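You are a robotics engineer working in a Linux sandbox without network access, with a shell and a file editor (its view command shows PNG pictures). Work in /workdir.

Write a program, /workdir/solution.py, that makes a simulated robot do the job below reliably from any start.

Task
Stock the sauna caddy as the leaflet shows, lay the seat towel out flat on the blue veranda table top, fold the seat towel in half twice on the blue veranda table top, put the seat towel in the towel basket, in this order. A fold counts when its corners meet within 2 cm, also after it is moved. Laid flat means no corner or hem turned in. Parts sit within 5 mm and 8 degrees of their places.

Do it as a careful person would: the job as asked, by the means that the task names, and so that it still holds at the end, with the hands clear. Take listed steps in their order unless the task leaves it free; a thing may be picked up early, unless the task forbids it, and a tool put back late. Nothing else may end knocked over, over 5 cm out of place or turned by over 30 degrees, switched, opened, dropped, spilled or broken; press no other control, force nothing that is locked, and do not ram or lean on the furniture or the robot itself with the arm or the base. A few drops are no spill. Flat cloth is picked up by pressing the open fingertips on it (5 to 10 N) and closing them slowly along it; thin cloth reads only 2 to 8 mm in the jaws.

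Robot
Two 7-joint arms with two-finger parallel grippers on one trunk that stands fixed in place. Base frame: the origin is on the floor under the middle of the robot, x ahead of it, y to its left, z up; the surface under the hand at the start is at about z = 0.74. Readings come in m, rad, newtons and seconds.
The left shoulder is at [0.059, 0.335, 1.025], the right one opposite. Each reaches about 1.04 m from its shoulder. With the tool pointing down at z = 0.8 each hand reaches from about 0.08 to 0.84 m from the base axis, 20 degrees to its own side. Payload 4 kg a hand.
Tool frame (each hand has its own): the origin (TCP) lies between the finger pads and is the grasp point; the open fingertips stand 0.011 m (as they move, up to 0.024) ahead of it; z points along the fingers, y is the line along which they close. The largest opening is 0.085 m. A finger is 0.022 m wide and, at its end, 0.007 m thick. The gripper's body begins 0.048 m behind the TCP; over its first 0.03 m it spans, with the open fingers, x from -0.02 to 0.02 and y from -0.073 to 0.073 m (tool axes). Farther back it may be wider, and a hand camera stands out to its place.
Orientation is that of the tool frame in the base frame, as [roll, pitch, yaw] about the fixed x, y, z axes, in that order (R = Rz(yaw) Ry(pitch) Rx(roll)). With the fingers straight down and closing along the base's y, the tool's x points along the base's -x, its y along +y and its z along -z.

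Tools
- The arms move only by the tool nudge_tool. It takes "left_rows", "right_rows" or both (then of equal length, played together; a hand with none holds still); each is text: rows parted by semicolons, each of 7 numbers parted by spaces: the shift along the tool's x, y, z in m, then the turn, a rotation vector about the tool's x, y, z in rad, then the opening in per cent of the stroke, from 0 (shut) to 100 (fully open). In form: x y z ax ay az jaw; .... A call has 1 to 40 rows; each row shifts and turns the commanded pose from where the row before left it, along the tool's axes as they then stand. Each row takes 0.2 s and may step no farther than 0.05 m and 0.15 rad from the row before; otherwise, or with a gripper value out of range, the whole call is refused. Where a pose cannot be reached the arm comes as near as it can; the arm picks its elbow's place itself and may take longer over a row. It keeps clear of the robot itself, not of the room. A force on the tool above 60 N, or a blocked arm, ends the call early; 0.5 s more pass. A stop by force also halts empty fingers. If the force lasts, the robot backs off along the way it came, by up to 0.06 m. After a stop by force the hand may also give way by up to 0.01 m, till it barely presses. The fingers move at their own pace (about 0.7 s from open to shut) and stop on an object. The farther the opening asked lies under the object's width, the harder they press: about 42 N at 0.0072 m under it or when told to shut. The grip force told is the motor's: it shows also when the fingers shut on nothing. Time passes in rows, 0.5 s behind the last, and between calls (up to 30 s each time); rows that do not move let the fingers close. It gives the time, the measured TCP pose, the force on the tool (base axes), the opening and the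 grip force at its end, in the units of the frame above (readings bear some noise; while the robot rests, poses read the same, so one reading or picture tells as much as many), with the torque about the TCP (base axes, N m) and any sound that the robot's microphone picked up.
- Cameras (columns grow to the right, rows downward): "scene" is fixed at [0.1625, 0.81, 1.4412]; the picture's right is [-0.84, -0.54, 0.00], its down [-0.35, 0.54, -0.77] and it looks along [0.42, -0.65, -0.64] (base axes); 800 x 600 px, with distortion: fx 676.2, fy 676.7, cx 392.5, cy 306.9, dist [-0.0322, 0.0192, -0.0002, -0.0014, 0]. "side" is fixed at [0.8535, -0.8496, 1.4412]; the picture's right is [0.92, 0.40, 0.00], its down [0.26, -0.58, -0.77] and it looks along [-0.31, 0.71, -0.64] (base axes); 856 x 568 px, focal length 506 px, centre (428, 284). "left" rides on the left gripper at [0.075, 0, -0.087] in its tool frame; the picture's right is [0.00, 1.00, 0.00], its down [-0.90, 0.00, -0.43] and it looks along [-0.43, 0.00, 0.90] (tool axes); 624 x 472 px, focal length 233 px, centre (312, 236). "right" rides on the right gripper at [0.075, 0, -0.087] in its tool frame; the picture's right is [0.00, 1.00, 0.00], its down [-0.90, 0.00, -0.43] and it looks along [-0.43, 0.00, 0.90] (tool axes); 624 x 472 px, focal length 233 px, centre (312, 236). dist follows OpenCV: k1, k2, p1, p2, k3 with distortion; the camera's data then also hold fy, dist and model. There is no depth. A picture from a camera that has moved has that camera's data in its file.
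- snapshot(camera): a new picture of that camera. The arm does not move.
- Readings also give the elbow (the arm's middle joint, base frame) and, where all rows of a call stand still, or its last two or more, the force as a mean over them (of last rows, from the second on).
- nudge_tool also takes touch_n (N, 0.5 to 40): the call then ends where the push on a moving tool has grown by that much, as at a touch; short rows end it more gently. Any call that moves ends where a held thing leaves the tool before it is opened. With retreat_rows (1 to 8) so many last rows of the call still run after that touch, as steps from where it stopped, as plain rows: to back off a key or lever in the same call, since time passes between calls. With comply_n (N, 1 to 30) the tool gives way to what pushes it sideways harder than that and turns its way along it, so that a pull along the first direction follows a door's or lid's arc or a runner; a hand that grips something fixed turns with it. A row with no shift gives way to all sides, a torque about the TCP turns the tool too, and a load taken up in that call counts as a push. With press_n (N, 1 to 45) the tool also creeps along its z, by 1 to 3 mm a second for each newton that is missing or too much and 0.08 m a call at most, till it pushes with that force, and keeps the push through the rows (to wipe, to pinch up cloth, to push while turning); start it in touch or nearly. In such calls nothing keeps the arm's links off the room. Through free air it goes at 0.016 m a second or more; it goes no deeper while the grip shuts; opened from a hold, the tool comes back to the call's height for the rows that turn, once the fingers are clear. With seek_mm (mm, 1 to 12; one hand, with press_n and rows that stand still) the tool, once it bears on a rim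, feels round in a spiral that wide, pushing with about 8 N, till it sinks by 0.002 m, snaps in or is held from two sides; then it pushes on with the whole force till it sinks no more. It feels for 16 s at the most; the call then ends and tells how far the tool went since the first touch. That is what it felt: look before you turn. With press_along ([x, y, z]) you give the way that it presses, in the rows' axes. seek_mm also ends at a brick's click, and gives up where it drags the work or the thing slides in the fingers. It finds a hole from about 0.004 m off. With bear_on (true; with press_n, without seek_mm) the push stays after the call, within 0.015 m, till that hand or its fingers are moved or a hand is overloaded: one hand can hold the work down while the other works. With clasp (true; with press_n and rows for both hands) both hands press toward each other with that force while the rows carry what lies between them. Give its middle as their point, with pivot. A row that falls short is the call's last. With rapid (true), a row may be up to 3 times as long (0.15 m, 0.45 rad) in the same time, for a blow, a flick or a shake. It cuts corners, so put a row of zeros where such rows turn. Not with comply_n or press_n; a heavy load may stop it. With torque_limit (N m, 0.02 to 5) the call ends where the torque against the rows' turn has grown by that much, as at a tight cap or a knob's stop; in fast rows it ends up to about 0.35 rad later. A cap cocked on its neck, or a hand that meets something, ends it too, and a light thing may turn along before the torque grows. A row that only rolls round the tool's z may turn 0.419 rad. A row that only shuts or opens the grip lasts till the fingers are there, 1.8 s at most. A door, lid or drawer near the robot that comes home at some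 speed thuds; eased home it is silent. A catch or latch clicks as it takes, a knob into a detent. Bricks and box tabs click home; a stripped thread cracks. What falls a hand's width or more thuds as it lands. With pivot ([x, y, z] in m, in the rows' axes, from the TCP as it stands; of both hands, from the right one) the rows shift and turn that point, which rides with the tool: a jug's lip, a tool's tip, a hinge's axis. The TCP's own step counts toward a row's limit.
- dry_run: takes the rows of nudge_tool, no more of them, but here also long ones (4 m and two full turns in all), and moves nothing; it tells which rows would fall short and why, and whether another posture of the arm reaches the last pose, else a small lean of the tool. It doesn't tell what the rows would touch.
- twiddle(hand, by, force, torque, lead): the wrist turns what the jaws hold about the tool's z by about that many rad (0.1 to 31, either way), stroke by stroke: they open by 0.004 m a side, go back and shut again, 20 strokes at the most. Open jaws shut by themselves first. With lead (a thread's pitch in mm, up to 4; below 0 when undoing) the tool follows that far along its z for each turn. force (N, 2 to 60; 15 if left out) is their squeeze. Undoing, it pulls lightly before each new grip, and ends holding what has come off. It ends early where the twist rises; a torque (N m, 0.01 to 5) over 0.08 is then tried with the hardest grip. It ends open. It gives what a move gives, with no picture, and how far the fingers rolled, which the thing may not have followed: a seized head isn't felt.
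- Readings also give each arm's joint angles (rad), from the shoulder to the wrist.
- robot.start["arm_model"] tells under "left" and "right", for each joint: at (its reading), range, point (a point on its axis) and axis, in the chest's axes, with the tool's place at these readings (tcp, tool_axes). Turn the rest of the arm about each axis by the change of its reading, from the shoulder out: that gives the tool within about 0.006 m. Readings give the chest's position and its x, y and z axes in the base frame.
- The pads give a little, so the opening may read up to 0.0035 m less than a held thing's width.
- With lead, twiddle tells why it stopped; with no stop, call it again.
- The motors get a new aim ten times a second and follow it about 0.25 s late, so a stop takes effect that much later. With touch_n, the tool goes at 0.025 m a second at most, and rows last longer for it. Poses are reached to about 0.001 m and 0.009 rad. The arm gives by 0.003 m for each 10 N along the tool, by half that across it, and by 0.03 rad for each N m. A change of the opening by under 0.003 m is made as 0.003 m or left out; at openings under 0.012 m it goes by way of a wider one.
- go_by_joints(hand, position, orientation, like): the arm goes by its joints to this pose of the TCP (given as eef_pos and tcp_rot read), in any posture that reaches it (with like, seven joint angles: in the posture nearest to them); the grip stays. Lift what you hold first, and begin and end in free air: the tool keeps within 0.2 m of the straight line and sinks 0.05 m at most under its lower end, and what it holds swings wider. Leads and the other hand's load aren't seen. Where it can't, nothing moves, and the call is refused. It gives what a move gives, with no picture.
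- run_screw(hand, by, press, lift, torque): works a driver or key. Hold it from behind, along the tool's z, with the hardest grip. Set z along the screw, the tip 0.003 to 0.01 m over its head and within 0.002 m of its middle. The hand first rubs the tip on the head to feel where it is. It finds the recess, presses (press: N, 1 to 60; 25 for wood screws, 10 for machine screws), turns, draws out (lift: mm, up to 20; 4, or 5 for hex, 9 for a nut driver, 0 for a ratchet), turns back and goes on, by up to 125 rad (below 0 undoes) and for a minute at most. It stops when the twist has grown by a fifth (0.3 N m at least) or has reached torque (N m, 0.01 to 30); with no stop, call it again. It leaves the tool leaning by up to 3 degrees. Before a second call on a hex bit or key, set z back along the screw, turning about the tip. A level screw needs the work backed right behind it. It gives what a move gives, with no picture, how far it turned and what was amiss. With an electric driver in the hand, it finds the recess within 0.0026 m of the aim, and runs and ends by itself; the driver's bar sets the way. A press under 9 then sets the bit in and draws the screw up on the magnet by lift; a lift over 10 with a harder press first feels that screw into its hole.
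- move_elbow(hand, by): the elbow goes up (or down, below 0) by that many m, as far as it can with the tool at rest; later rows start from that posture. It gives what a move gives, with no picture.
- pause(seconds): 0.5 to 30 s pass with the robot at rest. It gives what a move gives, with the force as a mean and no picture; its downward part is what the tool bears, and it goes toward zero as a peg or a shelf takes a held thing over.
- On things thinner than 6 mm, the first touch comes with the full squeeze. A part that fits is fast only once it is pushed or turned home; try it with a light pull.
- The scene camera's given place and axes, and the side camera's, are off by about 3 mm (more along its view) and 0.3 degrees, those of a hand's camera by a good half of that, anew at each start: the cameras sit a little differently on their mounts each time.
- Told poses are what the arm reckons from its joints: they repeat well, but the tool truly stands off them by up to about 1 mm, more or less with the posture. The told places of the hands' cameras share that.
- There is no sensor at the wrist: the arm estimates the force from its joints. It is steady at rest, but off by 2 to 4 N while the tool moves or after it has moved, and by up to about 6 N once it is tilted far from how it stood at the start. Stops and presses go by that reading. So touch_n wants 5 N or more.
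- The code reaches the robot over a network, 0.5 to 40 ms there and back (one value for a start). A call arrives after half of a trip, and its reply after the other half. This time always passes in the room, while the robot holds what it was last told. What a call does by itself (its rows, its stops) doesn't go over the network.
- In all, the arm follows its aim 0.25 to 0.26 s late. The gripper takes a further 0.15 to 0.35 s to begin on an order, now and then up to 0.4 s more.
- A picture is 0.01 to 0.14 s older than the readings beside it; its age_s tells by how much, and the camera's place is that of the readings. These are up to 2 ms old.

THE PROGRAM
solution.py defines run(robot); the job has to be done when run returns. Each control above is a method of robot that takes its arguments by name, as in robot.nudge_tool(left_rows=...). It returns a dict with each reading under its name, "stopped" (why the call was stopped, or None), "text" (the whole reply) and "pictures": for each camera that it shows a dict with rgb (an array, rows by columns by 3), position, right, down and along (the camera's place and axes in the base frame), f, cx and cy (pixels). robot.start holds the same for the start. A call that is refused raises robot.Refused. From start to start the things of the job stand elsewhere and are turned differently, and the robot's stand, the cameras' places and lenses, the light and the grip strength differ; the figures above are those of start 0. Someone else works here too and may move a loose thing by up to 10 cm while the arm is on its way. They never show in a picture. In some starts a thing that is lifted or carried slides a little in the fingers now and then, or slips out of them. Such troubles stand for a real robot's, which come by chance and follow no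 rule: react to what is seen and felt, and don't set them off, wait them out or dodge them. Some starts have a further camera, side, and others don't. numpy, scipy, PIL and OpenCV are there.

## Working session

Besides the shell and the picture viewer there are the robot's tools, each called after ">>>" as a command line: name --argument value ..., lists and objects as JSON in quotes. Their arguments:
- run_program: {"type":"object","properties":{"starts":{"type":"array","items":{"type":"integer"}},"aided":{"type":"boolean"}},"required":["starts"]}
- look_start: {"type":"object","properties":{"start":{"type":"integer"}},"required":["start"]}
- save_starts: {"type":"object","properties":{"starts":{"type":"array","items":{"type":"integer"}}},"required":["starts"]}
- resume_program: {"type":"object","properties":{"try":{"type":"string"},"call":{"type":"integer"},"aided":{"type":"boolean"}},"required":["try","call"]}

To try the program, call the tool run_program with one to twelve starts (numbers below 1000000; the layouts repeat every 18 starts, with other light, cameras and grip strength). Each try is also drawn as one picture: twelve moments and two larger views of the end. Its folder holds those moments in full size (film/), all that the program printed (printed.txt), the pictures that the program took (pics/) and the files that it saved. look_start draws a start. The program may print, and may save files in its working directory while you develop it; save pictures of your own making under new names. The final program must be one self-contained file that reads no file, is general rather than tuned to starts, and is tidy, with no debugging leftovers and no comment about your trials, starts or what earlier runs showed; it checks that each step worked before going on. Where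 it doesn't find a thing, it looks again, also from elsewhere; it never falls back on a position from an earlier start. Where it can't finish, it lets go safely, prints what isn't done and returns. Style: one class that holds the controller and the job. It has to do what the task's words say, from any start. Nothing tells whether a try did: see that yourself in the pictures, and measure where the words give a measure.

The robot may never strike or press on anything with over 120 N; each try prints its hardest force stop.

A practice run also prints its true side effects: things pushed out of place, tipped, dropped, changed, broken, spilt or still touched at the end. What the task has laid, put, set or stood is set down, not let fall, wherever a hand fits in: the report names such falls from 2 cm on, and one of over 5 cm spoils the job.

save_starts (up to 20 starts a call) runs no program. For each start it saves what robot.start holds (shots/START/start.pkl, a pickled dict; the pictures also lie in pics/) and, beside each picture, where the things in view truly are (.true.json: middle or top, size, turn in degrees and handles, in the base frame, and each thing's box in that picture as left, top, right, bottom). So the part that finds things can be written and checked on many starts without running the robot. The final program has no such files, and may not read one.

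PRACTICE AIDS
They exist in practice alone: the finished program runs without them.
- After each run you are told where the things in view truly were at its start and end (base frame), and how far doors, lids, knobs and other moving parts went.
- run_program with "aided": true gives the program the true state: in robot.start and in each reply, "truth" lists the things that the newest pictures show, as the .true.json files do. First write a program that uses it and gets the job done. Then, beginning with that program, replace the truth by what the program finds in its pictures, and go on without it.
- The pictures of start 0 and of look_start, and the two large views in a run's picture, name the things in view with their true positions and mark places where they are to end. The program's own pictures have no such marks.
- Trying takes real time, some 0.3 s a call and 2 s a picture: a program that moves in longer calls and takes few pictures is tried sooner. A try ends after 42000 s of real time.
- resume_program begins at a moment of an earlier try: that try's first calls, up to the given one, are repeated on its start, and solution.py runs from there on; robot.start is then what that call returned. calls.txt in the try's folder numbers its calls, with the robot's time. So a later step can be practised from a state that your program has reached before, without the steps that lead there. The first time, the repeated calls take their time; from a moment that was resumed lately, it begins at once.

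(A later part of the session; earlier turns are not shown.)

```bash
cd /workdir; sed -n 480,930p dev/core.py
```

```text
    return tip, heading(ahead + (behind - ahead) % (2 * np.pi) / 2)


def fit_sheet(cloth):
    """The four corners of straight sides laid along the outline, and how far the outline strays from them."""
    points = spaced(cloth.outline, 0.003)
    corners = cv2.boxPoints(cv2.minAreaRect(np.float32(points))).astype(float)
    for _ in range(3):
        normals = leftward(np.roll(corners, -1, 0) - corners)
        nearest = np.abs(np.sum((points[:, None] - corners) * normals, axis=-1)).argmin(1)
        if np.bincount(nearest, minlength=4).min() < 5:
            break
        lines = np.array([cv2.fitLine(np.float32(1000 * points[nearest == side]), cv2.DIST_L1, 0, 0.01, 0.01)[:, 0]
                          for side in range(4)])
        normals = leftward(lines[:, :2])
        levels = np.sum(normals * lines[:, 2:], axis=1) / 1000
        corners = np.array([np.linalg.lstsq(normals[[side - 1, side]], levels[[side - 1, side]], rcond=None)[0]
                            for side in range(4)])
    strays = np.linalg.norm(spaced(corners, 0.002)[:, None] - points, axis=-1)
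    return corners, max(strays.min(0).max(), strays.min(1).max())


def hold_between(left, right):
    """The hold whose fingertips are at two points, given as x, y and height over the table."""
    return Hold(*(left + right) / 2, np.pi / 2 + wrap(bearing(left - right) - np.pi / 2), np.linalg.norm(left - right))


def forward(hold):
    return heading(hold.angle - np.pi / 2)


def wrist(pose):
    return pose[:3] - 0.31 * tool_axes(pose)[:, 2]


def forearm(hand, pose):
    """Points along a forearm whose elbow is up."""
    arm = wrist(pose) - SHOULDER[hand]
    span = np.linalg.norm(arm)
    along = min((span ** 2 + UPPER_ARM ** 2 - FOREARM ** 2) / (2 * span), UPPER_ARM)
    elbow = along * unit(arm) + np.sqrt(UPPER_ARM ** 2 - along ** 2) * unit(np.cross(arm, np.cross(UP, arm)))
    return SHOULDER[hand] + np.linspace(elbow, arm, 20)


def shifted(hold, step, rise=0.0):
    return hold._replace(x=hold.x + step[0], y=hold.y + step[1], lift=hold.lift + rise)


class SaunaJob:
    """The controller of both arms and the job that they do."""

    def __init__(self, robot):
        self.robot = robot
        self.state = robot.start
        self.mount = {hand: np.zeros(6) for hand in SIDE}
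        self.goal = {hand: Pose(0, 0, 0, 0.0) for hand in SIDE}
        for hand in SIDE:
            self.resync(hand)
        self.caddy = None
        self.leaflet = None
        self.basket = None
        self.front = None
        self.site = None
        self.hold = None
        self.twist = {}
        self.last_held = np.zeros(2)
        self.loose = {}
        self.stocked = []

    # ---- arms ----

    def tool(self, hand):
        """The measured place and axes of a tool."""
        return (np.array(self.state[hand + "_eef_pos"]),
                Rotation.from_euler("xyz", self.state[hand + "_tcp_rot"]).as_matrix())

    def width(self, hand):
        return self.state[hand + "_gripper_width"]

    def resync(self, hand):
        """Take the measured pose as the hand's goal."""
        place, axes = self.tool(hand)
        yaw, pitch, roll = Rotation.from_matrix(axes * [-1, 1, -1]).as_euler("ZYX")
        old = self.goal[hand]
        self.goal[hand] = Pose(*place, old.yaw + wrap(yaw - old.yaw), -pitch, roll, old.gap)

    def move(self, paths, pace=0.045, rest=0, **options):
        """Lead each hand of `paths` through its list of poses. Returns whether they arrived."""
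        rows = {hand: [] for hand in paths}
        at = {hand: self.tool(hand) for hand in paths}
        for leg in zip(*paths.values()):
            ends = dict(zip(paths, leg))
            count = max(int(np.ceil(max(np.linalg.norm(end[:3] - at[hand][0]) / pace,
                                        np.linalg.norm(np.subtract(end, self.goal[hand])[3:6]) / 0.12, 1)))
                        for hand, end in ends.items())
            for hand, end in ends.items():
                begin = np.array(self.goal[hand])
                begin[:3] = at[hand][0]
                for share in np.arange(1, count + 1) / count:
                    pose = Pose(*(begin + share * (end - begin)))
                    place, axes = at[hand]
                    at[hand] = np.array(pose[:3]), tool_axes(pose)
                    step = np.r_[(at[hand][0] - place) @ axes, Rotation.from_matrix(axes.T @ at[hand][1]).as_rotvec()]
                    rows[hand].append((step, end.gap))
                self.goal[hand] = end
        for hand in paths:
            rows[hand] += [(np.zeros(6), self.goal[hand].gap)] * rest
        for first in range(0, len(rows[hand]), 40):
            texts = {hand + "_rows": "; ".join(" ".join(f"{v:.5f}" for v in step) + f" {100 * np.clip(gap / STROKE, 0, 1):.1f}"
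                                               for step, gap in rows[hand][first:first + 40]) for hand in paths}
            self.state = self.robot.nudge_tool(**texts, **options)
            if self.state["stopped"] or "out of reach" in self.state["text"]:
                break
        arrived = not self.state["stopped"]
        for hand in paths:
            place, axes = self.tool(hand)
            miss = np.linalg.norm(place - at[hand][0])
            if self.state["stopped"] or miss > 0.01 or Rotation.from_matrix(axes.T @ at[hand][1]).magnitude() > 0.025:
                self.resync(hand)
            arrived = arrived and miss < 0.015
        return arrived

    def go(self, hand, *poses, **options):
        return self.move({hand: poses}, **options)

    def rise(self, hand, z):
        if self.goal[hand].z < z:
            self.go(hand, self.goal[hand]._replace(z=z))

    def set_gap(self, hand, gap, rest=1):
        """Move only the fingers."""
        self.goal[hand] = self.goal[hand]._replace(gap=gap)
        row = f"0 0 0 0 0 0 {100 * np.clip(gap / STROKE, 0, 1):.1f}"
        self.state = self.robot.nudge_tool(**{hand + "_rows": "; ".join([row] * (1 + rest))})

    def wrist_yaw(self, hand, place, yaw):
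        """The turn equal to yaw that the wrist can reach at a place, and how far it is from the wrist's ends."""
        azimuth = bearing(np.subtract(place[:2], SHOULDER[hand][:2]))
        wound = (SIDE[hand] * (yaw - azimuth) + 0.3) % (2 * np.pi) - 0.3
        return azimuth + SIDE[hand] * wound, min(wound - 0.12, 5.45 - wound)

    def spare_reach(self, hand, pose):
        """How far a pose lies inside what the arm's length and the wrist's bend allow."""
        arm = wrist(pose) - SHOULDER[hand]
        span = np.linalg.norm(arm)
        slant = np.arccos(np.clip((span ** 2 + FOREARM ** 2 - UPPER_ARM ** 2) / (2 * span * FOREARM), -1, 1))
        return min(0.728 - span, 0.2 * (1.95 + slant - np.arccos(arm @ tool_axes(pose)[:, 2] / span)))

    def park_pose(self, hand):
        return Pose(0.4, 0.3 * SIDE[hand], 1.12, 0.2 * SIDE[hand], gap=self.goal[hand].gap)

    def home(self, hand):
        """Go to the parking place in the usual posture."""
        pose = self.park_pose(hand)
        self.rise(hand, 1.05)
        self.state = self.robot.go_by_joints(hand=hand, position=list(pose[:3]), like=POSTURE,
                                             orientation=Rotation.from_matrix(tool_axes(pose)).as_euler("xyz").tolist())
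        self.goal[hand] = pose
        self.resync(hand)

    # ---- pictures ----

    def look(self, hand):
        """A picture from a hand's camera, with its gradients and a mask of what the fingers leave free."""
        picture = self.robot.snapshot(camera=hand)["pictures"][hand]
        return self.make_view(hand, picture, self.tool(hand), self.width(hand))

    def make_view(self, hand, picture, tool, gap):
        rgb = np.asarray(picture["rgb"], np.float32) / 255
        told = np.array(picture["position"]), np.array([picture[key] for key in ("right", "down", "along")])
        view = remounted(dict(hand=hand, rgb=rgb, told=told, f=picture["f"], tool=tool,
                              centre=np.array([picture["cx"], picture["cy"]]) - 0.5), self.mount[hand])
        soft = view["soft"] = cv2.GaussianBlur(np.sqrt(rgb), (0, 0), 0.7)
        view["gx"], view["gy"] = (cv2.Sobel(soft, cv2.CV_32F, *order) / 8 for order in ((1, 0), (0, 1)))
        logs = np.log(soft ** 2 + 0.02)
        view["tint"] = np.dstack([logs[..., 0] - logs[..., 1], logs[..., 2] - logs[..., 1], logs.max(-1)])
        free = np.ones(rgb.shape[:2], np.float32)
        for box in hand_boxes(gap)[:6]:
            corners = project(view, tool[0] + box_points([box], 1.0) @ tool[1].T)
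            cv2.fillConvexPoly(free, cv2.convexHull(corners.astype(np.int32)), 0)
        view["free"] = cv2.erode(free, np.ones((9, 9), np.uint8), borderType=cv2.BORDER_CONSTANT, borderValue=0)
        return view

    # ---- the caddy ----

    def spot_caddy(self, view):
        """The caddy's frame by a match of its light top and dark holes, and how good the match is."""
        cell = 0.004
        grid = plane_grid(view["origin"][:2] - 0.6, view["origin"][:2] + 0.6, cell)
        pixels = project(view, raised(grid, CADDY_TOP))
        red = np.sqrt(cv2.GaussianBlur(view["rgb"][..., 0], (0, 0), 1.0))
        free = sample(view["free"], pixels)
        image = free * sample(red, pixels) + (1 - free) * 0.6
        patch = plane_grid((-0.184, -0.184), (0.186, 0.186), cell)
        best = (-1.0, None)
        for yaw in np.arange(0, 2 * np.pi, np.pi / 36):
            local = patch @ spin(yaw)
            outside = (np.abs(local) - np.array(CADDY_SIZE) / 2).max(-1)
            wood = outside < 0
            for part in PARTS:
                wood &= np.linalg.norm(local - part.hole, axis=-1) > radius(part) + HOLE_PLAY
            counted = (outside < 0.012).astype(np.float32)
            stencil = counted * (wood - wood.sum() / counted.sum()).astype(np.float32)
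            total, squares = (cv2.filter2D(values, -1, counted) for values in (image, image ** 2))
            spread = np.sqrt(np.maximum(squares - total ** 2 / counted.sum(), 0) + 0.002 * counted.sum())
            match = cv2.filter2D(image, -1, stencil) / (spread * np.linalg.norm(stencil))
            peak = np.unravel_index(np.argmax(match), match.shape)
            if match[peak] > best[0]:
                best = match[peak], np.r_[grid[peak], yaw]
        return best[1], best[0]

    def caddy_hits(self, view, frame, reach):
        """Where the caddy's edges show near their expected pixels: indices, pixels and normals."""
        points, tangents = caddy_edges()
        pixels, normals = image_normals(view, raised(placed(frame, points), CADDY_TOP), raised(tangents @ spin(frame[2]).T, 0))
        offsets = np.arange(-reach - 1, reach + 1.01, 0.5)
        lines = pixels[:, None] + offsets[:, None] * normals[:, None]
        profile = sample(cv2.GaussianBlur(view["rgb"][..., 0], (0, 0), 0.6), lines)
        fall = profile[:, :-2] - profile[:, 2:]
        peak = 1 + np.argmax(fall[:, 1:-1], axis=1)
        before, at, after = (fall[np.arange(len(fall)), peak + k] for k in (-1, 0, 1))
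        offset = offsets[peak + 1] + 0.25 * np.clip((after - before) / np.maximum(2 * at - before - after, 1e-6), -1, 1)
        clear = sample(view["free"], lines).min(1) > 0.5
        found = np.flatnonzero(clear & (at > 0.02) & (at >= before) & (at >= after))
        return found, (pixels + offset[:, None] * normals)[found], normals[found], clear.sum()

    def fit_caddy(self, views, frame, reaches=(5, 2.5, 1.5), calibrate=False):
        """Fit the caddy's frame to its edges, and the camera's mount too if asked. Returns frame and support."""
        hand, points = views[0]["hand"], caddy_edges()[0]
        values = np.r_[frame, 0.0, self.mount[hand]]
        free = 10 if calibrate else 4
        doubt = np.r_[0.02, 0.02, 0.2, 0.3, 0.002, 0.002, 0.004, [0.004] * 3]
        expected = np.r_[frame, np.zeros(7)]

        def misses(trial, hits, softness):
            trial = np.r_[trial, values[free:]]
            rims = raised(placed(trial, points), CADDY_TOP)
            gaps = np.concatenate([((project(remounted(view, trial[4:]), rims[found]) - pixels) * normals).sum(1) + trial[3]
                                   for view, (found, pixels, normals, _) in zip(views, hits)])
            return np.r_[gaps / (1 + (gaps / softness) ** 2) ** 0.35, 0.6 * ((trial - expected) / doubt)[:free]]

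        for reach in reaches:
            hits = [self.caddy_hits(remounted(view, values[4:]), values, reach) for view in views]
            fit = least_squares(misses, values[:free], args=(hits, reach / 4), x_scale=doubt[:free], max_nfev=15)
            values[:free] = fit.x
        support = np.sum(np.abs(misses(fit.x, hits, np.inf)[:-free]) < 0.7) / max(sum(hit[3] for hit in hits), 60)
        if calibrate and support > 0.5 and np.all(np.abs(values[4:]) < 4 * doubt[4:]):
            self.mount[hand] = values[4:]
        return values[:3], support

    def find_caddy(self, view):
        """The caddy's frame in a picture, tried both ways round, and its support."""
        frame = self.spot_caddy(view)[0]
        flipped = np.r_[placed(frame, (0, 0.009)), frame[2] + np.pi]
        guesses = [frame, flipped] + ([] if self.caddy is None else [self.caddy])
        return max((self.fit_caddy([view], guess) for guess in guesses), key=lambda fit: fit[1])

    def calibrate(self, views):
        """See the caddy from three more sides, to learn its place and how the left camera truly sits."""
        views = list(views)
        base = self.wrist_yaw("left", self.caddy, bearing(self.caddy[:2] - SHOULDER["left"][:2]) + 0.25)[0]
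        for turn, z in ((0.0, 0.97), (1.5, 0.92), (3.0, 0.95)):
            self.go("left", Pose(*self.caddy[:2], z, base + turn), rest=2)
            views.append(self.look("left"))
        frame, support = self.fit_caddy(views, self.caddy, (8, 4, 2, 1.5), calibrate=True)
        self.note("calibrated", frame, support, self.mount["left"] * 1000)
        if self.mount["left"].any():
            self.caddy = frame

    # ---- picking and placing ----

    def obstacles(self, spared):
        """All but one part, as upright posts: rows of x, y, radius, top."""
        posts = [(*place, radius(part), TABLE + height(part)) for part, place in self.loose.items() if part != spared]
        posts += [(*placed(self.caddy, part.hole), radius(part), CADDY_FLOOR + height(part))
                  for part in self.stocked if part != spared]
        if self.leaflet is not None:
            face = plane_grid((0.0, -0.21), (0.181, 0.211), 0.015).reshape(-1, 2)
            posts += list(np.c_[placed(self.leaflet, face), np.full(len(face), 0.01), TABLE + 0.015 + 1.45 * face[:, 0]])
        if self.basket is not None:
            posts += [(*place, 0.005, TABLE + BASKET[2]) for place in spaced(placed(self.basket, SQUARE * BASKET[:2]), 0.01)]
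            posts += [(*place, 0.003, CADDY_TOP) for place in spaced(placed(self.caddy, SQUARE * CADDY_SIZE), 0.01)]
        return np.array(posts).reshape(-1, 4)

    def clearance(self, pose, cloud, posts):
        """The least distance between a hand's points at a pose and the posts."""
        points = pose[:3] + cloud @ tool_axes(pose).T
        beside = np.linalg.norm(points[:, None, :2] - posts[:, :2], axis=-1) - posts[:, 2]
        return np.maximum(beside, points[:, None, 2] - posts[:, 3]).min(initial=1.0)

    def plan_grip(self, part, foot, pitches, play):
        """The pose in which the left hand best holds a part that stands at a place."""
        gap = 2 * radius(part) + 2 * play
        cloud = np.vstack([box_points(hand_boxes(gap)[:6], 0.012), box_points(hand_boxes(gap)[6:], 0.025)])
        posts = self.obstacles(part)
        posts = posts[np.linalg.norm(posts[:, :2] - foot[:2], axis=1) < 0.2]
        best = (-np.inf, None)
        for pitch in pitches:
            level = foot[2] + part.tips + 0.011 * abs(np.sin(pitch)) + tip_reach(2 * radius(part)) * np.cos(pitch)
            for angle in np.arange(0, 2 * np.pi, np.pi / 24):
                yaw, slack = self.wrist_yaw("left", foot, angle)
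                pose = Pose(*foot[:2], level, yaw, pitch, 0.0, gap)
                spare = self.spare_reach("left", pose._replace(z=level + TALLEST + 0.02 - TABLE))
                if slack > 0 and spare > 0:
                    merit = (min(self.clearance(pose, cloud, posts), 0.018) - 0.012 * abs(pitch)
                             - 0.0008 * abs(yaw - self.goal["left"].yaw) - 0.0004 * abs(yaw - 1.5))
                    if merit > best[0]:
                        best = merit, pose
        return best[1]

    def survey(self, turn):
        """Pictures of the table's left half; each turn takes them from other places."""
        views = []
        dx, dy = 0.05 * min(turn, 1) * heading(2.4 * turn)
        self.home("left")
        for x, y, pitch in ((0.38, 0.42, 0.2), (0.35, 0.26, 0.1), (0.38, 0.06, 0.2), (0.57, 0.1, 0.0), (0.58, 0.42, 0.0)):
            place = np.array([x + dx, y + dy])
            self.go("left", Pose(*place, 1.07, max(bearing(place - SHOULDER["left"][:2]) + 0.25, 0.0), pitch), rest=1)
            views.append(self.look("left"))
        return views

    def find_parts(self, views):
        """Note where the parts stand that are not yet in the caddy."""
        grid = plane_grid((0.18, -0.25), (0.9, 0.76), 0.002)
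        taken = (np.abs(within(self.caddy, grid)) < np.add(CADDY_SIZE, 0.03) / 2).all(-1)
        if self.leaflet is not None:
            local = within(self.leaflet, grid)
            taken |= (local[..., 0] > -0.01) & (np.abs(local[..., 1]) < LEAFLET[1] / 2)
        guesses = []
        for part in PARTS:
            if part not in self.stocked:
                rings = ring_match(views, part, grid, 0.002) * ~taken
                best = peaks(rings, 60, 5)
                feet = raised(grid[best], TABLE)
                for foot in feet[np.argsort(-rings[best] * (0.15 + colour_match(views, part, feet)))[:5]]:
                    foot, support = locate_part(views, part, foot, 0.005)
                    guesses.append((support ** 2 * colour_match(views, part, foot[None])[0], support, part, foot[:2]))
        self.loose = {}
        for merit, support, part, place in sorted(guesses, key=lambda guess: -guess[0]):
            apart = all(np.linalg.norm(place - other) > 0.03 for other in self.loose.values())
            if part not in self.loose and apart and support > 0.3 and merit > 0.035:
                self.loose[part] = place
                self.note("found", part.name, place, round(support, 2), round(merit, 3))

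    def take_stock(self, turn):
        """Find the caddy, the leaflet and the loose parts. Returns whether the caddy was found."""
        views = self.survey(turn)
        leaflet, contrast = find_leaflet(views)
        if contrast > 0.3:
            self.leaflet = leaflet
        caddy, support = max((self.find_caddy(view) for view in (views[0], views[-1])), key=lambda fit: fit[1])
        self.note("leaflet", leaflet, round(contrast, 2), "caddy", caddy, round(support, 2))
        if support < 0.45:
            return False
        self.caddy = caddy
        if not self.mount["left"].any():
            self.calibrate([views[0], views[-1]])
            views = [remounted(view, self.mount["left"]) for view in views]
        self.find_parts(views)
        return True

    def holds(self, part):
        return abs(self.width("left") - 2 * radius(part) + 0.001) < 0.0035

    def pick(self, part):
        """Grip a standing part. Returns the hand's pose, or None if the part is not where it was."""
        foot = raised(self.loose[part], TABLE)
        grip = self.plan_grip(part, foot, (0.0, 0.2, -0.2, 0.35, -0.35), 0.008)
        if grip is None:
            return None
        hover = grip._replace(z=TALLEST + 0.045 + 0.04 * abs(grip.pitch))
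        now = self.goal["left"]
        self.go("left", now._replace(z=max(now.z, hover.z)), hover, rest=1)
        seen, support = locate_part([self.look("left")], part, foot, 0.012)
        self.note("hover", part.name, np.round(grip, 3), np.round((seen - foot) * 1000, 1), round(support, 2))
        if support < 0.3:
            return None
        grip = grip._replace(x=seen[0], y=seen[1])
        self.go("left", grip._replace(z=hover.z - 0.015))
        if self.go("left", grip, touch_n=8):
            self.set_gap("left", 2 * radius(part) - 0.006)
            self.note("shut", self.width("left"), self.state["left_finger_force"])
            if self.holds(part):
                return self.goal["left"]
            self.set_gap("left", grip.gap)
        self.go("left", self.goal["left"]._replace(z=hover.z))
        return None

    def check_caddy(self):
        """Look whether the caddy still stands where it stood, and follow it if it has moved a little."""
        frame, support = self.fit_caddy([self.look("left")], self.caddy, (4, 2, 1.5))
        self.note("caddy", np.round((frame - self.caddy) * 1000, 1), round(support, 2))
        if support > 0.4:
            self.caddy = frame
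        return support > 0.25 and np.linalg.norm(frame[:2] - self.caddy[:2]) < 0.0015

    def seat(self, part, pose):
        """Lower the held part into its hole, feeling round it if the part meets the rim."""
        hole = placed(self.caddy, part.hole)
        for offset in ((0, 0), (0.002, 0), (-0.002, 0), (0, 0.002), (0, -0.002), (0.004, 0), (-0.004, 0)):
            x, y = placed(np.r_[hole, pose.yaw], offset)
            aim = pose._replace(x=x, y=y)
            self.go("left", self.goal["left"]._replace(z=pose.z + 0.024), aim._replace(z=pose.z + 0.024), rest=1)
            self.go("left", aim._replace(z=pose.z - 0.004), touch_n=6)
            self.note("down", offset, np.round((self.tool("left")[0] - aim[:3]) * 1000, 1))
            if self.tool("left")[0][2] < pose.z + 0.011:
                return True
        return False

    def let_go(self, part):
        self.set_gap("left", 2 * radius(part) + 0.008)
        self.rise("left", TALLEST + 0.045 + 0.04 * abs(self.goal["left"].pitch))

    def stock(self, part):
        """Move a part from the table to its hole. Returns whether it sits there."""
        grip = self.pick(part)
        if grip is None:
            return False
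        hole = raised(placed(self.caddy, part.hole), CADDY_FLOOR)
        pose = self.plan_grip(part, hole, (grip.pitch,), 0.004)
        lifted = grip._replace(z=grip.z + TALLEST + 0.012 - TABLE)
        if pose is not None and self.go("left", lifted) and self.holds(part):
            pose = pose._replace(gap=grip.gap)
            if self.go("left", pose._replace(z=lifted.z), rest=1) and self.holds(part) and self.check_caddy():
                x, y = placed(self.caddy, part.hole)
                self.go("left", pose._replace(x=x, y=y, z=pose.z + 0.035), rest=1)
                if self.holds(part) and self.check_caddy() and self.seat(part, pose):
                    self.let_go(part)
                    hole[:2] = placed(self.caddy, part.hole)
                    seen, support = locate_part([self.look("left")], part, hole, 0.006)
                    self.note("after", np.round((seen - hole) * 1000, 1), round(support, 2))
                    return support > 0.25
        if self.holds(part):
            self.go("left", self.goal["left"]._replace(z=lifted.z), lifted, grip._replace(z=grip.z + 0.02))
            self.go("left", grip._replace(z=grip.z - 0.004), touch_n=6)
        self.let_go(part)
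        return False

    def stock_caddy(self):
        """Put the parts in their holes in the leaflet's order, looking anew after each setback."""
        for turn in range(10):
            if self.take_stock(turn):
                for part in PARTS[len(self.stocked):]:
                    if part not in self.loose or not self.stock(part):
                        self.note("SETBACK", part.name)
                        break
                    del self.loose[part]
                    self.stocked.append(part)
                else:
                    return True
        return False
```

```bash
cd /workdir; sed -n 930,1446p dev/core.py
```

```text
        return False

    # ---- seeing the towel ----

    def room(self, points):
        """How far table points lie from the front edge, the basket, the caddy and the leaflet."""
        def from_box(frame, size):
            return np.linalg.norm(np.maximum(np.abs(within(frame, points)) - np.array(size[:2]) / 2, 0), axis=-1)

        stand = np.r_[placed(self.leaflet, (0.2, 0.0)), self.leaflet[2]]
        return np.stack([points[..., 0] - self.front, from_box(self.basket, BASKET), from_box(self.caddy, CADDY_SIZE),
                         from_box(stand, (0.4, LEAFLET[1]))], -1)

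    def look_down(self, hand, place, z):
        """A picture of the table round a place, at which the fingers point from a height."""
        away = unit(place - SHOULDER[hand][:2])
        yaw = SIDE[hand] * max(0.0, SIDE[hand] * bearing(away) + 0.25)
        for back in np.arange(0, 0.3, 0.01):
            pose = self.leaning(hand, place - back * away, z - TABLE, yaw, STROKE)
            if (z - TABLE) * np.linalg.norm(tool_axes(pose)[:2, 2]) < back + 0.005:
                break
        self.go(hand, pose, rest=2)
        return self.look(hand)

    def find_site(self):
        """Find the basket and the table's edge, and choose where the towel is to lie. Returns whether that worked."""
        for turn in range(4):
            shift = 0.05 * min(turn, 1) * heading(2.4 * turn)
            views = [self.look_down("right", shift + place, 1.12) for place in ((0.36, -0.2), (0.55, -0.3))]
            front, (basket, contrast) = table_front(views[0]), find_basket(views)
            self.note("front", front, "basket", basket, round(contrast, 2))
            if front is not None and contrast > 0.4:
                self.front, self.basket = front, basket
                sites = plane_grid((0.35, -0.25), (0.65, 0.25), 0.005).reshape(-1, 2)
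                spare = self.room(sites[:, None] + spaced(SQUARE * TOWEL[::-1], 0.02)).min(1) - (0.055, 0.08, 0.09, 0.06)
                crowding = np.sum(np.minimum(spare, 0) ** 2, axis=1) + 0.02 * np.sum((sites - (0.48, 0.0)) ** 2, axis=1)
                self.site = sites[np.argmin(crowding)]
                self.note("site", self.site, spare[np.argmin(crowding)])
                self.park("right")
                return True
        return False

    def map_towel(self, view):
        grid = plane_grid((self.front, self.basket[1] - 0.1), (self.front + TABLE_DEPTH - 0.05, self.caddy[1] + 0.1), CELL)
        return map_cloth(view, grid, np.all(self.room(grid) > (0.005, 0.008, 0.008, 0.008), axis=-1))

    def see_towel(self, place, z=1.13):
        """Look at the towel, from higher up or farther aside until all of it shows."""
        cloth = None
        for turn in range(4):
            cloth = self.map_towel(self.look_down("left", place + (0.01, 0.0), min(z + 0.04 * turn, 1.2)))
            if cloth is None:
                place = self.site + 0.12 * heading(2.4 * turn)
            elif cloth.cut:
                place = (cloth.outline.min(0) + cloth.outline.max(0)) / 2
            else:
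                break
        return cloth

    # ---- handling the towel ----

    def leaning(self, hand, place, lift, yaw, gap, tilt=(0.0, 0.0), other=None):
        """The most upright reachable pose with the fingertips over a place, clear of the other arm if its pose is given.

        Near the table both fingertips stay equally high, but for a tilt that is asked."""
        azimuth = bearing(np.subtract(place, SHOULDER[hand][:2]))
        yaw = azimuth + SIDE[hand] * np.clip(SIDE[hand] * (yaw - azimuth), 0.13, 5.4)
        away = heading(azimuth - yaw)
        ways = [unit(away * (1, 0)), away] if lift < 0.03 and gap > 0.037 else [away]
        for way, lean in ((way, lean) for way in ways for lean in np.arange(0, 0.6 if way[1] == 0 else 1.2, 0.02)):
            ahead, aside = np.sin(lean) * way + tilt @ spin(yaw)
            pose = Pose(0, 0, 0, yaw, np.arcsin(np.clip(ahead / np.sqrt(1 - aside ** 2), -1, 1)), np.arcsin(aside), gap)
            axes = tool_axes(pose)
            tips = raised(place, TABLE + lift + np.abs(axes[2, :2]) @ (0.011, gap / 2 + 0.005))
            pose = Pose(*(tips - tip_reach(gap) * axes[:, 2]), *pose[3:])
            clear = other is None or cdist([wrist(pose)], forearm(OTHER[hand], other)).min() > 0.115
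            if clear and self.spare_reach(hand, pose) > 0.012:
                break
        return pose

    def nearest_yaw(self, hand, place, way):
        """The yaw nearest to the hand's own in which its fingers close along a way."""
        yaws = [self.wrist_yaw(hand, place, bearing(way) + turn) for turn in (np.pi / 2, -np.pi / 2)]
        return sorted(yaws, key=lambda choice: abs(choice[0] - self.goal[hand].yaw) + 10 * (choice[1] < 0))[0][0]

    def fits(self, hand, pose):
        """Whether a hand reaches a pose and has room there."""
        posts = self.obstacles(None)
        posts = posts[np.linalg.norm(posts[:, :2] - pose[:2], axis=1) < 0.2]
        return self.spare_reach(hand, pose) > 0.01 and self.clearance(pose, box_points(hand_boxes(pose.gap), 0.02), posts) > 0.004

    def apart(self, *poses):
        """The least distance between the hands in two poses."""
        one, other = (pose[:3] + box_points(hand_boxes(pose.gap), 0.025) @ tool_axes(pose).T for pose in poses)
        return cdist(one, other).min()

    def park(self, *hands):
        """Take empty hands up and out of the way."""
        paths = {}
        for hand in hands:
            now = self.goal[hand]
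            paths[hand] = [now if now.z > 0.88 else self.leaning(hand, now[:2], 0.13, now.yaw, now.gap),
                           self.park_pose(hand)._replace(gap=STROKE)]
        if not self.move(paths):
            for hand in hands:
                self.home(hand)

    def hands_at(self, hold, gap):
        places = {hand: hold[:2] + SIDE[hand] * hold.span / 2 * heading(hold.angle) for hand in SIDE}
        poses = {}
        for hand in sorted(SIDE, key=lambda hand: -places[hand][0]):
            poses[hand] = self.leaning(hand, places[hand], hold.lift, hold.angle + self.twist[hand], gap,
                                       hold.tilt * forward(hold), poses.get(OTHER[hand]))
        return {hand: poses[hand] for hand in SIDE}

    def carry(self, *holds, gap=0.0, pace=0.04, **options):
        """Lead both hands together through some holds. Returns whether they arrived."""
        steps = []
        for hold in holds:
            change = np.subtract(hold, self.hold)
            count = int(np.ceil(max((np.linalg.norm(change[:3]) + abs(change[4]) / 2) / pace, abs(change[3]) / 0.1, 1)))
            steps += [self.hands_at(Hold(*(self.hold + change * (k + 1) / count)), gap) for k in range(count)]
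            self.hold = hold
        return self.move({hand: [step[hand] for step in steps] for hand in SIDE}, **options)

    def measure_hold(self):
        """Take the hold from where the shut fingertips are."""
        self.hold = hold_between(*(place + tip_reach(0) * axes[:, 2] - TABLE * UP for place, axes in map(self.tool, SIDE)))

    def grips(self, *hands):
        return all(self.goal[hand].gap == 0 and self.width(hand) > 0.0007 for hand in hands)

    def pinch(self, poses, drift=(0.0, 0.0)):
        """Close the fingertips slowly along the cloth and ease it off the table. Returns whether all hands have cloth.

        With a drift, the hands move that way as they close, so that the fingers on that side stand still."""
        closing = {}
        for hand, pose in poses.items():
            self.go(hand, pose._replace(z=pose.z - 0.006), touch_n=6)
            self.note("touch", hand, np.round(pose, 3), round(self.tool(hand)[0][2] - pose.z, 4))
            gaps = np.linspace(pose.gap, 0.0, 1 + round(pose.gap / 0.0056))
            late = np.r_[gaps[0], gaps[:-1]]  # the fingers follow a row behind the arm
            sag = np.abs(tool_axes(pose)[2, 1:]) @ [late / 2, [tip_reach(gap) for gap in late]]
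            levels = self.tool(hand)[0][2] - 0.0035 + 0.8 * (sag - sag[0])
            places = pose[:2] + np.outer(pose.gap - late, drift) / 2 + np.outer(np.arange(len(gaps)) % 2, 0.001 * heading(pose.yaw))
            closing[hand] = [Pose(*place, z, *pose[3:6], gap) for place, z, gap in zip(places, levels, gaps)]
        self.move(closing, rest=3)
        self.note("shut", [(self.width(hand), self.state[hand + "_ft_force"]) for hand in poses])
        self.move({hand: [path[-1]._replace(z=path[-1].z + rise) for rise in np.geomspace(0.0015, 0.02, 9)]
                   for hand, path in closing.items()}, rest=1)
        self.note("eased", [self.width(hand) for hand in poses])
        self.peek(*poses)
        return self.grips(*poses)

    def drop(self, *hands):
        """Open the fingers where they are and leave."""
        self.move({hand: [self.goal[hand]._replace(z=self.goal[hand].z + 0.001, gap=0.03)] for hand in hands}, rest=3)
        self.park(*hands)

    def pinch_tip(self, hand, tip, inward):
        """Pinch the cloth just inside a tip of its outline, and deeper in if that fails."""
        for depth in (0.02, 0.035, 0.06):
            place = tip + depth * inward
            pose = self.leaning(hand, place, 0.0, self.nearest_yaw(hand, place, inward), 0.04)
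            if self.fits(hand, pose) and pose.x > self.front + 0.015 and self.apart(pose, self.goal[OTHER[hand]]) > 0.03:
                above = self.leaning(hand, place, 0.14, pose.yaw, pose.gap)
                if self.go(hand, above, pose._replace(z=pose.z + 0.04)) and self.pinch({hand: pose}):
                    return True
                self.set_gap(hand, 0.04, rest=2)
                self.go(hand, above)
        return False

    def choose_twist(self, holds, gap):
        """Turn each hand's camera inward or outward, so that both have room in some holds. Returns whether they do."""
        options = {hand: [] for hand in SIDE}
        for halves in range(-1, 4):
            self.twist = {hand: SIDE[hand] * np.pi * halves for hand in SIDE}
            for hand in SIDE:
                poses = [self.hands_at(hold, gap)[hand] for hold in holds]
                strain = max(abs(pose.yaw - hold.angle - self.twist[hand]) for pose, hold in zip(poses, holds))
                if strain < 0.5 and all(self.fits(hand, pose) for pose in poses):
                    options[hand].append((self.twist[hand], 0.05 * strain + 0.0005 * halves, poses))
        best = -np.inf
        for (left, left_cost, left_poses), (right, right_cost, right_poses) in product(*options.values()):
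            apart = min(0.05, *map(self.apart, left_poses, right_poses))
            if apart > 0.02 and apart - left_cost - right_cost > best:
                best, self.twist = apart - left_cost - right_cost, {"left": left, "right": right}
        return best > -np.inf

    def plan_lay(self, grip, gap, end, way, length):
        """The holds that lift cloth till a length hangs free and draw it down along a way to an end; None without room."""
        high = Hold(*(end[:2] - (length + 0.035) * way), end.lift + length + 0.045, end.angle, grip.span)
        holds = [grip, Hold(*(2 * np.array(grip[:2]) + high[:2]) / 3, high.lift, grip.angle, grip.span), high,
                 high._replace(lift=length + 0.012), shifted(high, 0.05 * way)._replace(lift=length - 0.012),
                 shifted(end, -0.02 * way, 0.018), end, shifted(end, 0.018 * way)]
        if grip.x - grip.span / 2 * abs(np.cos(grip.angle)) > self.front + 0.012 and self.choose_twist(holds, gap):
            return holds
        self.note("no room", np.round(grip, 3), np.round(end, 3))
        return None

    def pinch_pair(self, hold, gap, least=0.0007):
        """Pinch the cloth at both places of a hold, closing across the line between them.

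        A tilt pins the cloth under the forward or rear fingers. Returns whether both jaws hold the least thickness."""
        poses = self.hands_at(hold, gap)
        drift = np.sign(hold.tilt) * forward(hold)
        self.park(*SIDE)
        self.hold = Hold(0.45, 0.0, 0.25, np.pi / 2, 0.5)
        ready = self.move({hand: [pose] for hand, pose in self.hands_at(self.hold, gap).items()})
        ready = ready and self.carry(hold._replace(lift=0.14), gap=gap)
        ready = ready and self.move({hand: [pose._replace(z=pose.z + 0.025)] for hand, pose in poses.items()}, rest=1)
        self.hold = shifted(hold, gap / 2 * drift, 0.02)
        return ready and self.pinch(poses, drift) and all(self.width(hand) > least for hand in SIDE)

    def hang(self, *holds):
        """Lift the pinched cloth through some holds and let it come to rest. Returns whether both hands still have it."""
        hung = self.carry(self.hold._replace(lift=0.05), *holds, rest=5) and self.grips(*SIDE)
        self.note("hung", hung, [self.width(hand) for hand in SIDE])
        self.true_corners("hung")
        return hung

    def lay(self, holds, gap, least=0.0007):
        """Carry out a planned lay, if the jaws catch cloth of some least thickness. Returns whether all went well."""
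        if not self.pinch_pair(holds[0], gap, least):
            self.drop(*SIDE)
        elif self.hang(*holds[1:4]) and self.carry(*holds[4:-1], pace=self.LANDING):
            self.release(holds[-1])
            return True
        else:
            self.abandon()
        return False

    def release(self, hold):
        """Open the fingers on the way to a hold, and leave."""
        self.peek(*SIDE)
        self.carry(hold, gap=0.036, rest=3)
        self.carry(hold._replace(lift=0.15), gap=0.036)
        self.park(*SIDE)

    def abandon(self):
        """Set down in the clear whatever the hands still hold."""
        holding = [hand for hand in SIDE if self.grips(hand)]
        if holding and all(self.goal[hand].gap == 0 for hand in SIDE):
            self.measure_hold()
            aside = sum(SIDE[hand] for hand in holding) * self.hold.span / 2
            self.carry(self.hold._replace(lift=max(self.hold.lift, 0.25)),
                       Hold(self.site[0], self.site[1] - aside / 2, 0.4, np.pi / 2, self.hold.span))
        if len(holding) == 2:
            self.carry(Hold(self.site[0] + 0.08, self.site[1], 0.02, np.pi / 2, min(self.hold.span, 0.3)))
        elif holding:
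            hand = holding[0]
            self.park(OTHER[hand])
            self.go(hand, *(self.leaning(hand, self.site + (ahead, SIDE[hand] * aside), lift, 0.0, 0.0)
                            for ahead, aside, lift in ((0.0, -0.05, 0.4), (0.05, 0.12, 0.02))))
        self.drop(*SIDE)

    def draw_out(self, hand):
        """Hang the towel from one hand, draw it along the table, and pinch its tail with the other hand."""
        way = np.array([0.0, SIDE[hand]])
        here, line = np.array(self.goal[hand][:2]), self.site + (0.02, 0.0)
        self.go(OTHER[hand], self.park_pose(OTHER[hand])._replace(y=line[1] - 0.45 * SIDE[hand], yaw=-0.6 * SIDE[hand]))
        self.go(hand, self.leaning(hand, (2 * here + line) / 3, 0.2, self.goal[hand].yaw, 0.0),
< truncated lines 263-275 >
...elf.pinch_tip(OTHER[hand], *min(corners or [tail], key=lambda corner: corner[0] @ way))

    def stretch(self):
        """Lift the towel by both hands and part them until it is taut. Returns whether both still have it."""
        self.measure_hold()
        self.twist = {hand: np.pi * np.round(self.goal[hand].yaw / np.pi) - np.pi / 2 for hand in SIDE}
        place = np.array(self.goal["left"][:2]), np.array(self.goal["right"][:2])
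        self.move({hand: [self.leaning(hand, at, 0.17, self.twist[hand] + self.hold.angle, 0.0)] for hand, at in zip(SIDE, place)})
        self.hold = self.hold._replace(lift=0.17)
        if self.grips(*SIDE) and self.carry(Hold(*self.site, 0.3, np.pi / 2, min(self.hold.span, 0.3))):
            self.carry(self.hold._replace(span=0.51), touch_n=5)
            self.measure_hold()
            self.note("span", self.hold.span)
            self.carry(self.hold._replace(span=self.hold.span - 0.012))
        return self.grips(*SIDE)

    def open_heap(self, cloth, turn):
        """Take the towel by a tip and by the corner that then hangs lowest, and lay it down stretched between them."""
        middle = cloth.outline.mean(0)
        tips = sorted((find_tip(cloth, heading(angle)) for angle in np.arange(0, 2 * np.pi, np.pi / 8)),
                      key=lambda found: -np.linalg.norm(found[0] - middle))
        corners = sorted(find_corners(cloth), key=lambda found: bluntness(cloth, found[0], (0.018, 0.035, 0.05)))
        tips = [(tip, inward) for tip, inward in corners[turn % 3 // 2:] + tips[2 * (turn % 4):]
                if np.all(self.room(tip + 0.02 * inward) > (0.02, 0.06, 0.07, 0.05))]
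        tip, inward = tips[0] if tips else (middle, unit(self.site - middle))
        hand = "left" if tip[1] > middle[1] else "right"
        self.park(*SIDE)
        if not self.pinch_tip(hand, tip, inward):
            return self.park(hand)
        for passes in range(3):
            if not (self.draw_out(hand) and self.stretch()):
                return self.abandon()
            if self.hold.span > 0.36 or passes == 2:
                break
            self.carry(self.hold._replace(lift=0.06, span=min(self.hold.span, 0.28)))
            self.drop(hand)
            hand = OTHER[hand]
        line = self.site + (0.11, 0.0) + np.arange(-0.3, 0.3, 0.005)[:, None] * (0, 1)
        free = line[np.all(self.room(line) > (0.0, 0.075, 0.085, 0.045), axis=1) | (np.abs(line - self.site)[:, 1] < 0.15)]
        end = Hold(*free.mean(0), 0.008, np.pi / 2, min(self.hold.span, np.ptp(free[:, 1])))
        if not self.carry(shifted(end, (-0.3, 0.0), 0.31)._replace(span=self.hold.span), shifted(end, (-0.12, 0.0), 0.12), end, pace=0.03):
            return self.abandon()
        self.release(end)

    def lay_by_hem(self, hem):
        """Take a hem by its ends and lay the towel out behind it. Returns whether there was room to try."""
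        line = hem.line
        inward = leftward(line[-1] - line[0])
        ends = [end + 0.014 * unit(inner - end) + 0.012 * inward for end, inner in (line[:2], line[:-3:-1])]
        right, left = sorted(ends, key=lambda end: end[1] + 0.4 * end[0] * (line[0, 1] + line[-1, 1]) / 2)
        grip = hold_between(*raised([left, right], 0.0))
        if hem.drop == TOWEL[1]:
            angle, way = np.pi / 2, heading(np.pi if inward[0] < 0 and hem.merit > 0.8 else 0.0)
        else:
            angle = 0.0 if left[0] > right[0] else np.pi
            way = heading(angle + np.pi / 2)
        for short in (0.02, 0.04, 0.06):
            end = self.site + (hem.drop / 2 - short) * way
            holds = self.plan_lay(grip, 0.04, Hold(*end, 0.004, angle, grip.span), way, hem.drop - 0.02)
            if holds is not None:
                self.last_held = end
                self.lay(holds, 0.04)
                return True
        return False

    def smooth(self, corners):
        """Skim outward over each pair of opposite corners, just clear of the flat cloth."""
        outward = unit(unit(corners - np.roll(corners, 1, 0)) + unit(corners - np.roll(corners, -1, 0)))
        self.park(*SIDE)
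        for pair in ((0, 2), (1, 3)):
            paths = {}
            for hand, k in zip(SIDE, sorted(pair, key=lambda k: -corners[k, 1])):
                yaw = self.nearest_yaw(hand, corners[k], outward[k])
                for beyond, turn in product((0.02, 0.005, -0.01), (0.0, SIDE[hand] * np.pi, -SIDE[hand] * np.pi)):
                    path = [self.leaning(hand, corners[k] + along * outward[k], lift, yaw + turn, 0.0)
                            for along, lift in ((-0.07, 0.13), (-0.07, 0.025), (-0.07, 0.004), (beyond, 0.004), (beyond, 0.13))]
                    if abs(path[3].yaw - yaw - turn) < 0.5 and self.fits(hand, path[3]):
                        paths[hand] = path
                        break
            self.note("skim", {hand: np.round(path[3][:4], 2) for hand, path in paths.items()})
            if paths and self.move({hand: path[:2] for hand, path in paths.items()}):
                self.move({hand: path[2:4] for hand, path in paths.items()}, pace=0.02)
                self.move({hand: path[4:] for hand, path in paths.items()})
        self.park(*SIDE)

    def lies_as(self, cloth, size, stray, misfit):
        """The corners, long side first, if the cloth lies as a rectangle of a size within some limits; otherwise None."""
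        if cloth is None or cloth.cut:
            return None
        corners, strayed = fit_sheet(cloth)
        sides = np.linalg.norm(np.roll(corners, -1, 0) - corners, axis=1)
        first = int(sides[0] + sides[2] < sides[1] + sides[3])
        errors = np.roll(sides, -first) - np.tile(size, 2)
        self.note("sheet", np.round(errors * 1000), "stray", round(strayed * 1000, 1), "area", round(cloth.area / np.prod(size), 3))
        return np.roll(corners, -first, 0) if strayed < stray and np.abs(errors).max() < misfit else None

    def spread_towel(self):
        """Work the towel until it lies flat. Returns its corners, or None."""
        smoothed = False
        for turn in range(self.ROUNDS):
            cloth = self.see_towel(self.site)
            self.tell("round")
            corners = self.lies_as(cloth, TOWEL, *((0.009, 0.012) if smoothed else (0.035, 0.025)))
            if corners is not None and smoothed:
                return corners
            smoothed = corners is not None
            if smoothed:
                self.smooth(corners)
            elif cloth is not None:
                hems = find_hems(cloth)
                hems.sort(key=lambda hem: 0.15 * (np.linalg.norm(hem.line[[0, -1]].mean(0) - self.last_held) < 0.09) - hem.merit)
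                self.note("hems", [(np.round(hem.line[[0, -1]], 3).tolist(), round(hem.merit, 2)) for hem in hems[:3]])
                if not any(self.lay_by_hem(hem) for hem in hems[:8]):
                    self.open_heap(cloth, turn)
        return None

    def fold_first(self, corners):
        """Fold the flat towel across its long side: lift it by the line of the crease and draw it down again."""
        near, far = sorted(((corners[0] + corners[1]) / 2, (corners[2] + corners[3]) / 2), key=lambda end: end[0])
        inset = 0.014 * unit(far - near)
        grip = hold_between(*raised([near + inset, far - inset], 0.0))
        way, length = heading(np.pi / 2), TOWEL[0] / 2 - 0.02
        holds = self.plan_lay(grip, 0.054, Hold(*(self.site + (length / 2 + 0.01) * way), 0.004, np.pi, grip.span), way, length)
        return holds is not None and self.lay(holds, 0.054, least=0.0017)

    def sight_corner(self, hand, expected, outward):
        """Where a hand's camera shows the corner of the cloth that is expected near a place, or None."""
        view = self.look(hand)
        grid = plane_grid(expected - 0.15, expected + 0.15, CELL)
        cloth = map_cloth(view, grid, self.room(grid).min(-1) > 0.005)
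        near = [] if cloth is None else cloth.outline[np.linalg.norm(cloth.outline - expected, axis=1) < 0.045]
        corner = near[np.argmax(near @ outward)] if len(near) else None
        self.note("corner", hand, expected, corner)
        return corner if corner is not None and np.linalg.norm(corner - expected) < 0.038 else None

    def sight_edge(self, edge):
        """The hold over the cloth's near edge, which the hands' cameras look for in front of and behind a hold."""
        way, ends = forward(edge), []
        for hand in SIDE:
            end = edge[:2] + SIDE[hand] * edge.span / 2 * leftward(way)
            grid = plane_grid(end - 0.15, end + 0.15, CELL)
            cloth = map_cloth(self.look(hand), grid, self.room(grid).min(-1) > 0.005)
            points = np.zeros((0, 2)) if cloth is None else within((*end, bearing(way)), cloth.outline)
            ahead = points[(np.abs(points[:, 0]) < 0.03) & (np.abs(SIDE[hand] * points[:, 1] + 0.015) < 0.012), 0]
            self.note("edge", hand, end, len(ahead) and np.median(ahead))
            ends.append(end + (np.median(ahead) if len(ahead) > 5 else 0.0) * way)
        return hold_between(*raised(ends, 0.0))

    def fold_second(self, corners):
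        """Fold the halved towel again by bringing its far edge over to its near one."""
        ends = [sorted(pair, key=lambda corner: -corner[1]) for pair in np.split(corners[np.argsort(corners[:, 0])], 2)]
        near, far = (hold_between(*raised(pair, 0.0)) for pair in ends)
        depth, inset, gap = self.DEPTH2, self.INSET2, self.DEPTH2 + 0.012
        grip = shifted(far, (gap / 2 - depth) * forward(far))._replace(span=far.span - 2 * inset, tilt=-0.05)
        near = shifted(near, (far.span - near.span) / 2 * heading(near.angle))._replace(span=grip.span)
        way, flap = forward(near), TOWEL[1] / 2 - depth
        arc = [shifted(near, (TOWEL[1] / 2 + flap * np.cos(angle)) * way, 0.8 * flap * np.sin(angle)) for angle in np.arange(0.5, 2.4, 0.3)]
        if not (self.choose_twist([grip] + arc, gap) and self.pinch_pair(grip, gap, least=0.0017)):
            return self.drop(*SIDE)
        if not self.carry(*arc, pace=0.02, rest=1):
            return self.abandon()
        self.true_corners("over")
        near = self.sight_edge(near)
        way = forward(near)
        self.carry(shifted(near, (depth + 0.012) * way, 0.035), shifted(near, (depth - self.OVER) * way, 0.014), pace=0.015, rest=1)
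        self.true_corners("down")
        self.carry(shifted(self.hold, -0.012 * way), gap=0.028, rest=3)
        self.true_corners("open")
        self.peek(*SIDE)
        self.carry(self.hold._replace(lift=0.13), gap=0.028)
        self.note("near", near)
        self.park("left")
        spot = near[:2] + 0.09 * way - 0.055 * heading(near.angle)
        self.side(spot)
        for hand in ("right",):
            corner = near[:2] + SIDE[hand] * (near.span / 2 + 0.013) * heading(near.angle)
            self.iron(hand, corner, spin(-SIDE[hand] * self.SLANT) @ -way, self.IRON if hand == "right" else (0.011,))
        self.park("left")
        self.side(spot)
        self.park(*SIDE)

    def iron(self, hand, corner, outward, lifts):
        """Stroke outward over a corner of the folded towel while the other hand pins it down."""
        other, spot, gap = OTHER[hand], corner - self.PIN * outward, 0.02
        pin = self.leaning(other, spot, 0.0, self.wrist_yaw(other, spot, bearing(outward))[0], 0.03, 0.2 * outward)
        yaw = self.nearest_yaw(hand, corner, outward)
        at = lambda along, lift: self.leaning(hand, corner + (along - 0.012) * outward, lift, yaw, gap, -0.4 * outward)
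        self.note("iron", np.round(pin, 2), np.round(at(-0.06, 0.05), 2), self.apart(pin, at(-0.06, 0.05)))
        self.move({hand: [self.leaning(hand, corner + 0.06 * outward, 0.13, yaw, gap)],
                   other: [self.leaning(other, spot - 0.06 * outward, 0.13, pin.yaw, pin.gap)]})
        self.go(other, pin._replace(z=pin.z + 0.06), pin._replace(z=pin.z + 0.03), rest=1)
        self.go(other, pin._replace(z=pin.z - 0.002), rest=2)
        self.note("pin", self.state[other + "_ft_force"], self.tool(other)[0][2] - pin.z)
        for lift in lifts:
            if lift > 0:
                self.go(hand, at(-0.06, 0.06), at(-0.06, lift + 0.004), rest=1)
                self.go(hand, at(-0.035, lift), at(0.015, lift), at(0.025, 0.06), pace=0.012)
            else:
                self.go(hand, at(-0.004, 0.04), at(-0.004, 0.012), rest=1)
                self.go(hand, at(-0.004, 0.001), rest=2)
                self.go(hand, at(-0.004, 0.06))
            self.true_corners(f"skim {lift}")
            self.peek(hand)
        self.move({hand: [at(0.025, 0.13)], other: [pin._replace(z=pin.z + 0.13)]})

    def turn_stack(self, corners, place, way):
        """Slide the folded towel under the right hand's open fingers to a place, turning its far edge toward a way."""
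        middle, across = corners.mean(0), corners[1] - corners[0] + corners[2] - corners[3]
        turn = wrap(bearing(way) - bearing(-leftward(across) * np.sign(across[1])))
        path = [self.leaning("right", middle + share * (place - middle), 0.0, share * turn - 0.6, STROKE) for share in np.linspace(0, 1, 16)]
        self.park("left")
        if self.go("right", *(path[0]._replace(z=path[0].z + lift) for lift in (0.1, 0.025)), rest=1):
            self.go("right", path[0], touch_n=5)
            lift = self.tool("right")[0][2] - path[0].z - 0.0005
            self.go("right", *(pose._replace(z=pose.z + lift) for pose in path), rest=1)
        self.park("right")

    def stow(self, corners):
        """Pinch the folded towel's last crease into a ridge, and draw the towel by it over the basket's rim."""
        depth, gap, inward = self.DEPTH3, self.DEPTH3 + 0.012, heading(self.basket[2] - np.pi / 2)
        near, far = sorted(sorted(corners, key=lambda corner: corner[1])[:2], key=lambda corner: corner[0])
        way, wall = leftward(near - far), self.basket[:2] - BASKET[1] / 2 * inward
        place = (near + far) / 2 - (depth - gap / 2) * way
        pose = self.leaning("right", place, 0.0, self.nearest_yaw("right", place, way), gap, -0.07 * way)
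        yaw = pose.yaw + wrap(bearing(inward) - bearing(way))
        self.park("left")
        self.go("right", *(pose._replace(z=pose.z + lift) for lift in (0.1, 0.025)), rest=1)
        if not self.pinch({"right": pose}, -way):
            return self.drop("right")
        self.true_corners("pinched")
        path = [self.leaning("right", wall + along * inward, lift, yaw, 0.0) for along, lift in (
            (-0.05, 0.03), (-0.03, self.LIFT3), (0.02, self.LIFT3), (0.05, 0.045), (0.1, 0.035), (0.165, 0.02), (0.172, 0.014))]
        self.go("right", *path[:3], pace=0.02)
        self.true_corners("rim")
        self.peek("right")
        self.go("right", *path[3:], pace=0.02)
        self.true_corners("in")
        self.go("right", self.leaning("right", wall + 0.177 * inward, 0.018, yaw, 0.03), rest=3)
        self.rise("right", 0.9)


def run(robot):
    pass
```

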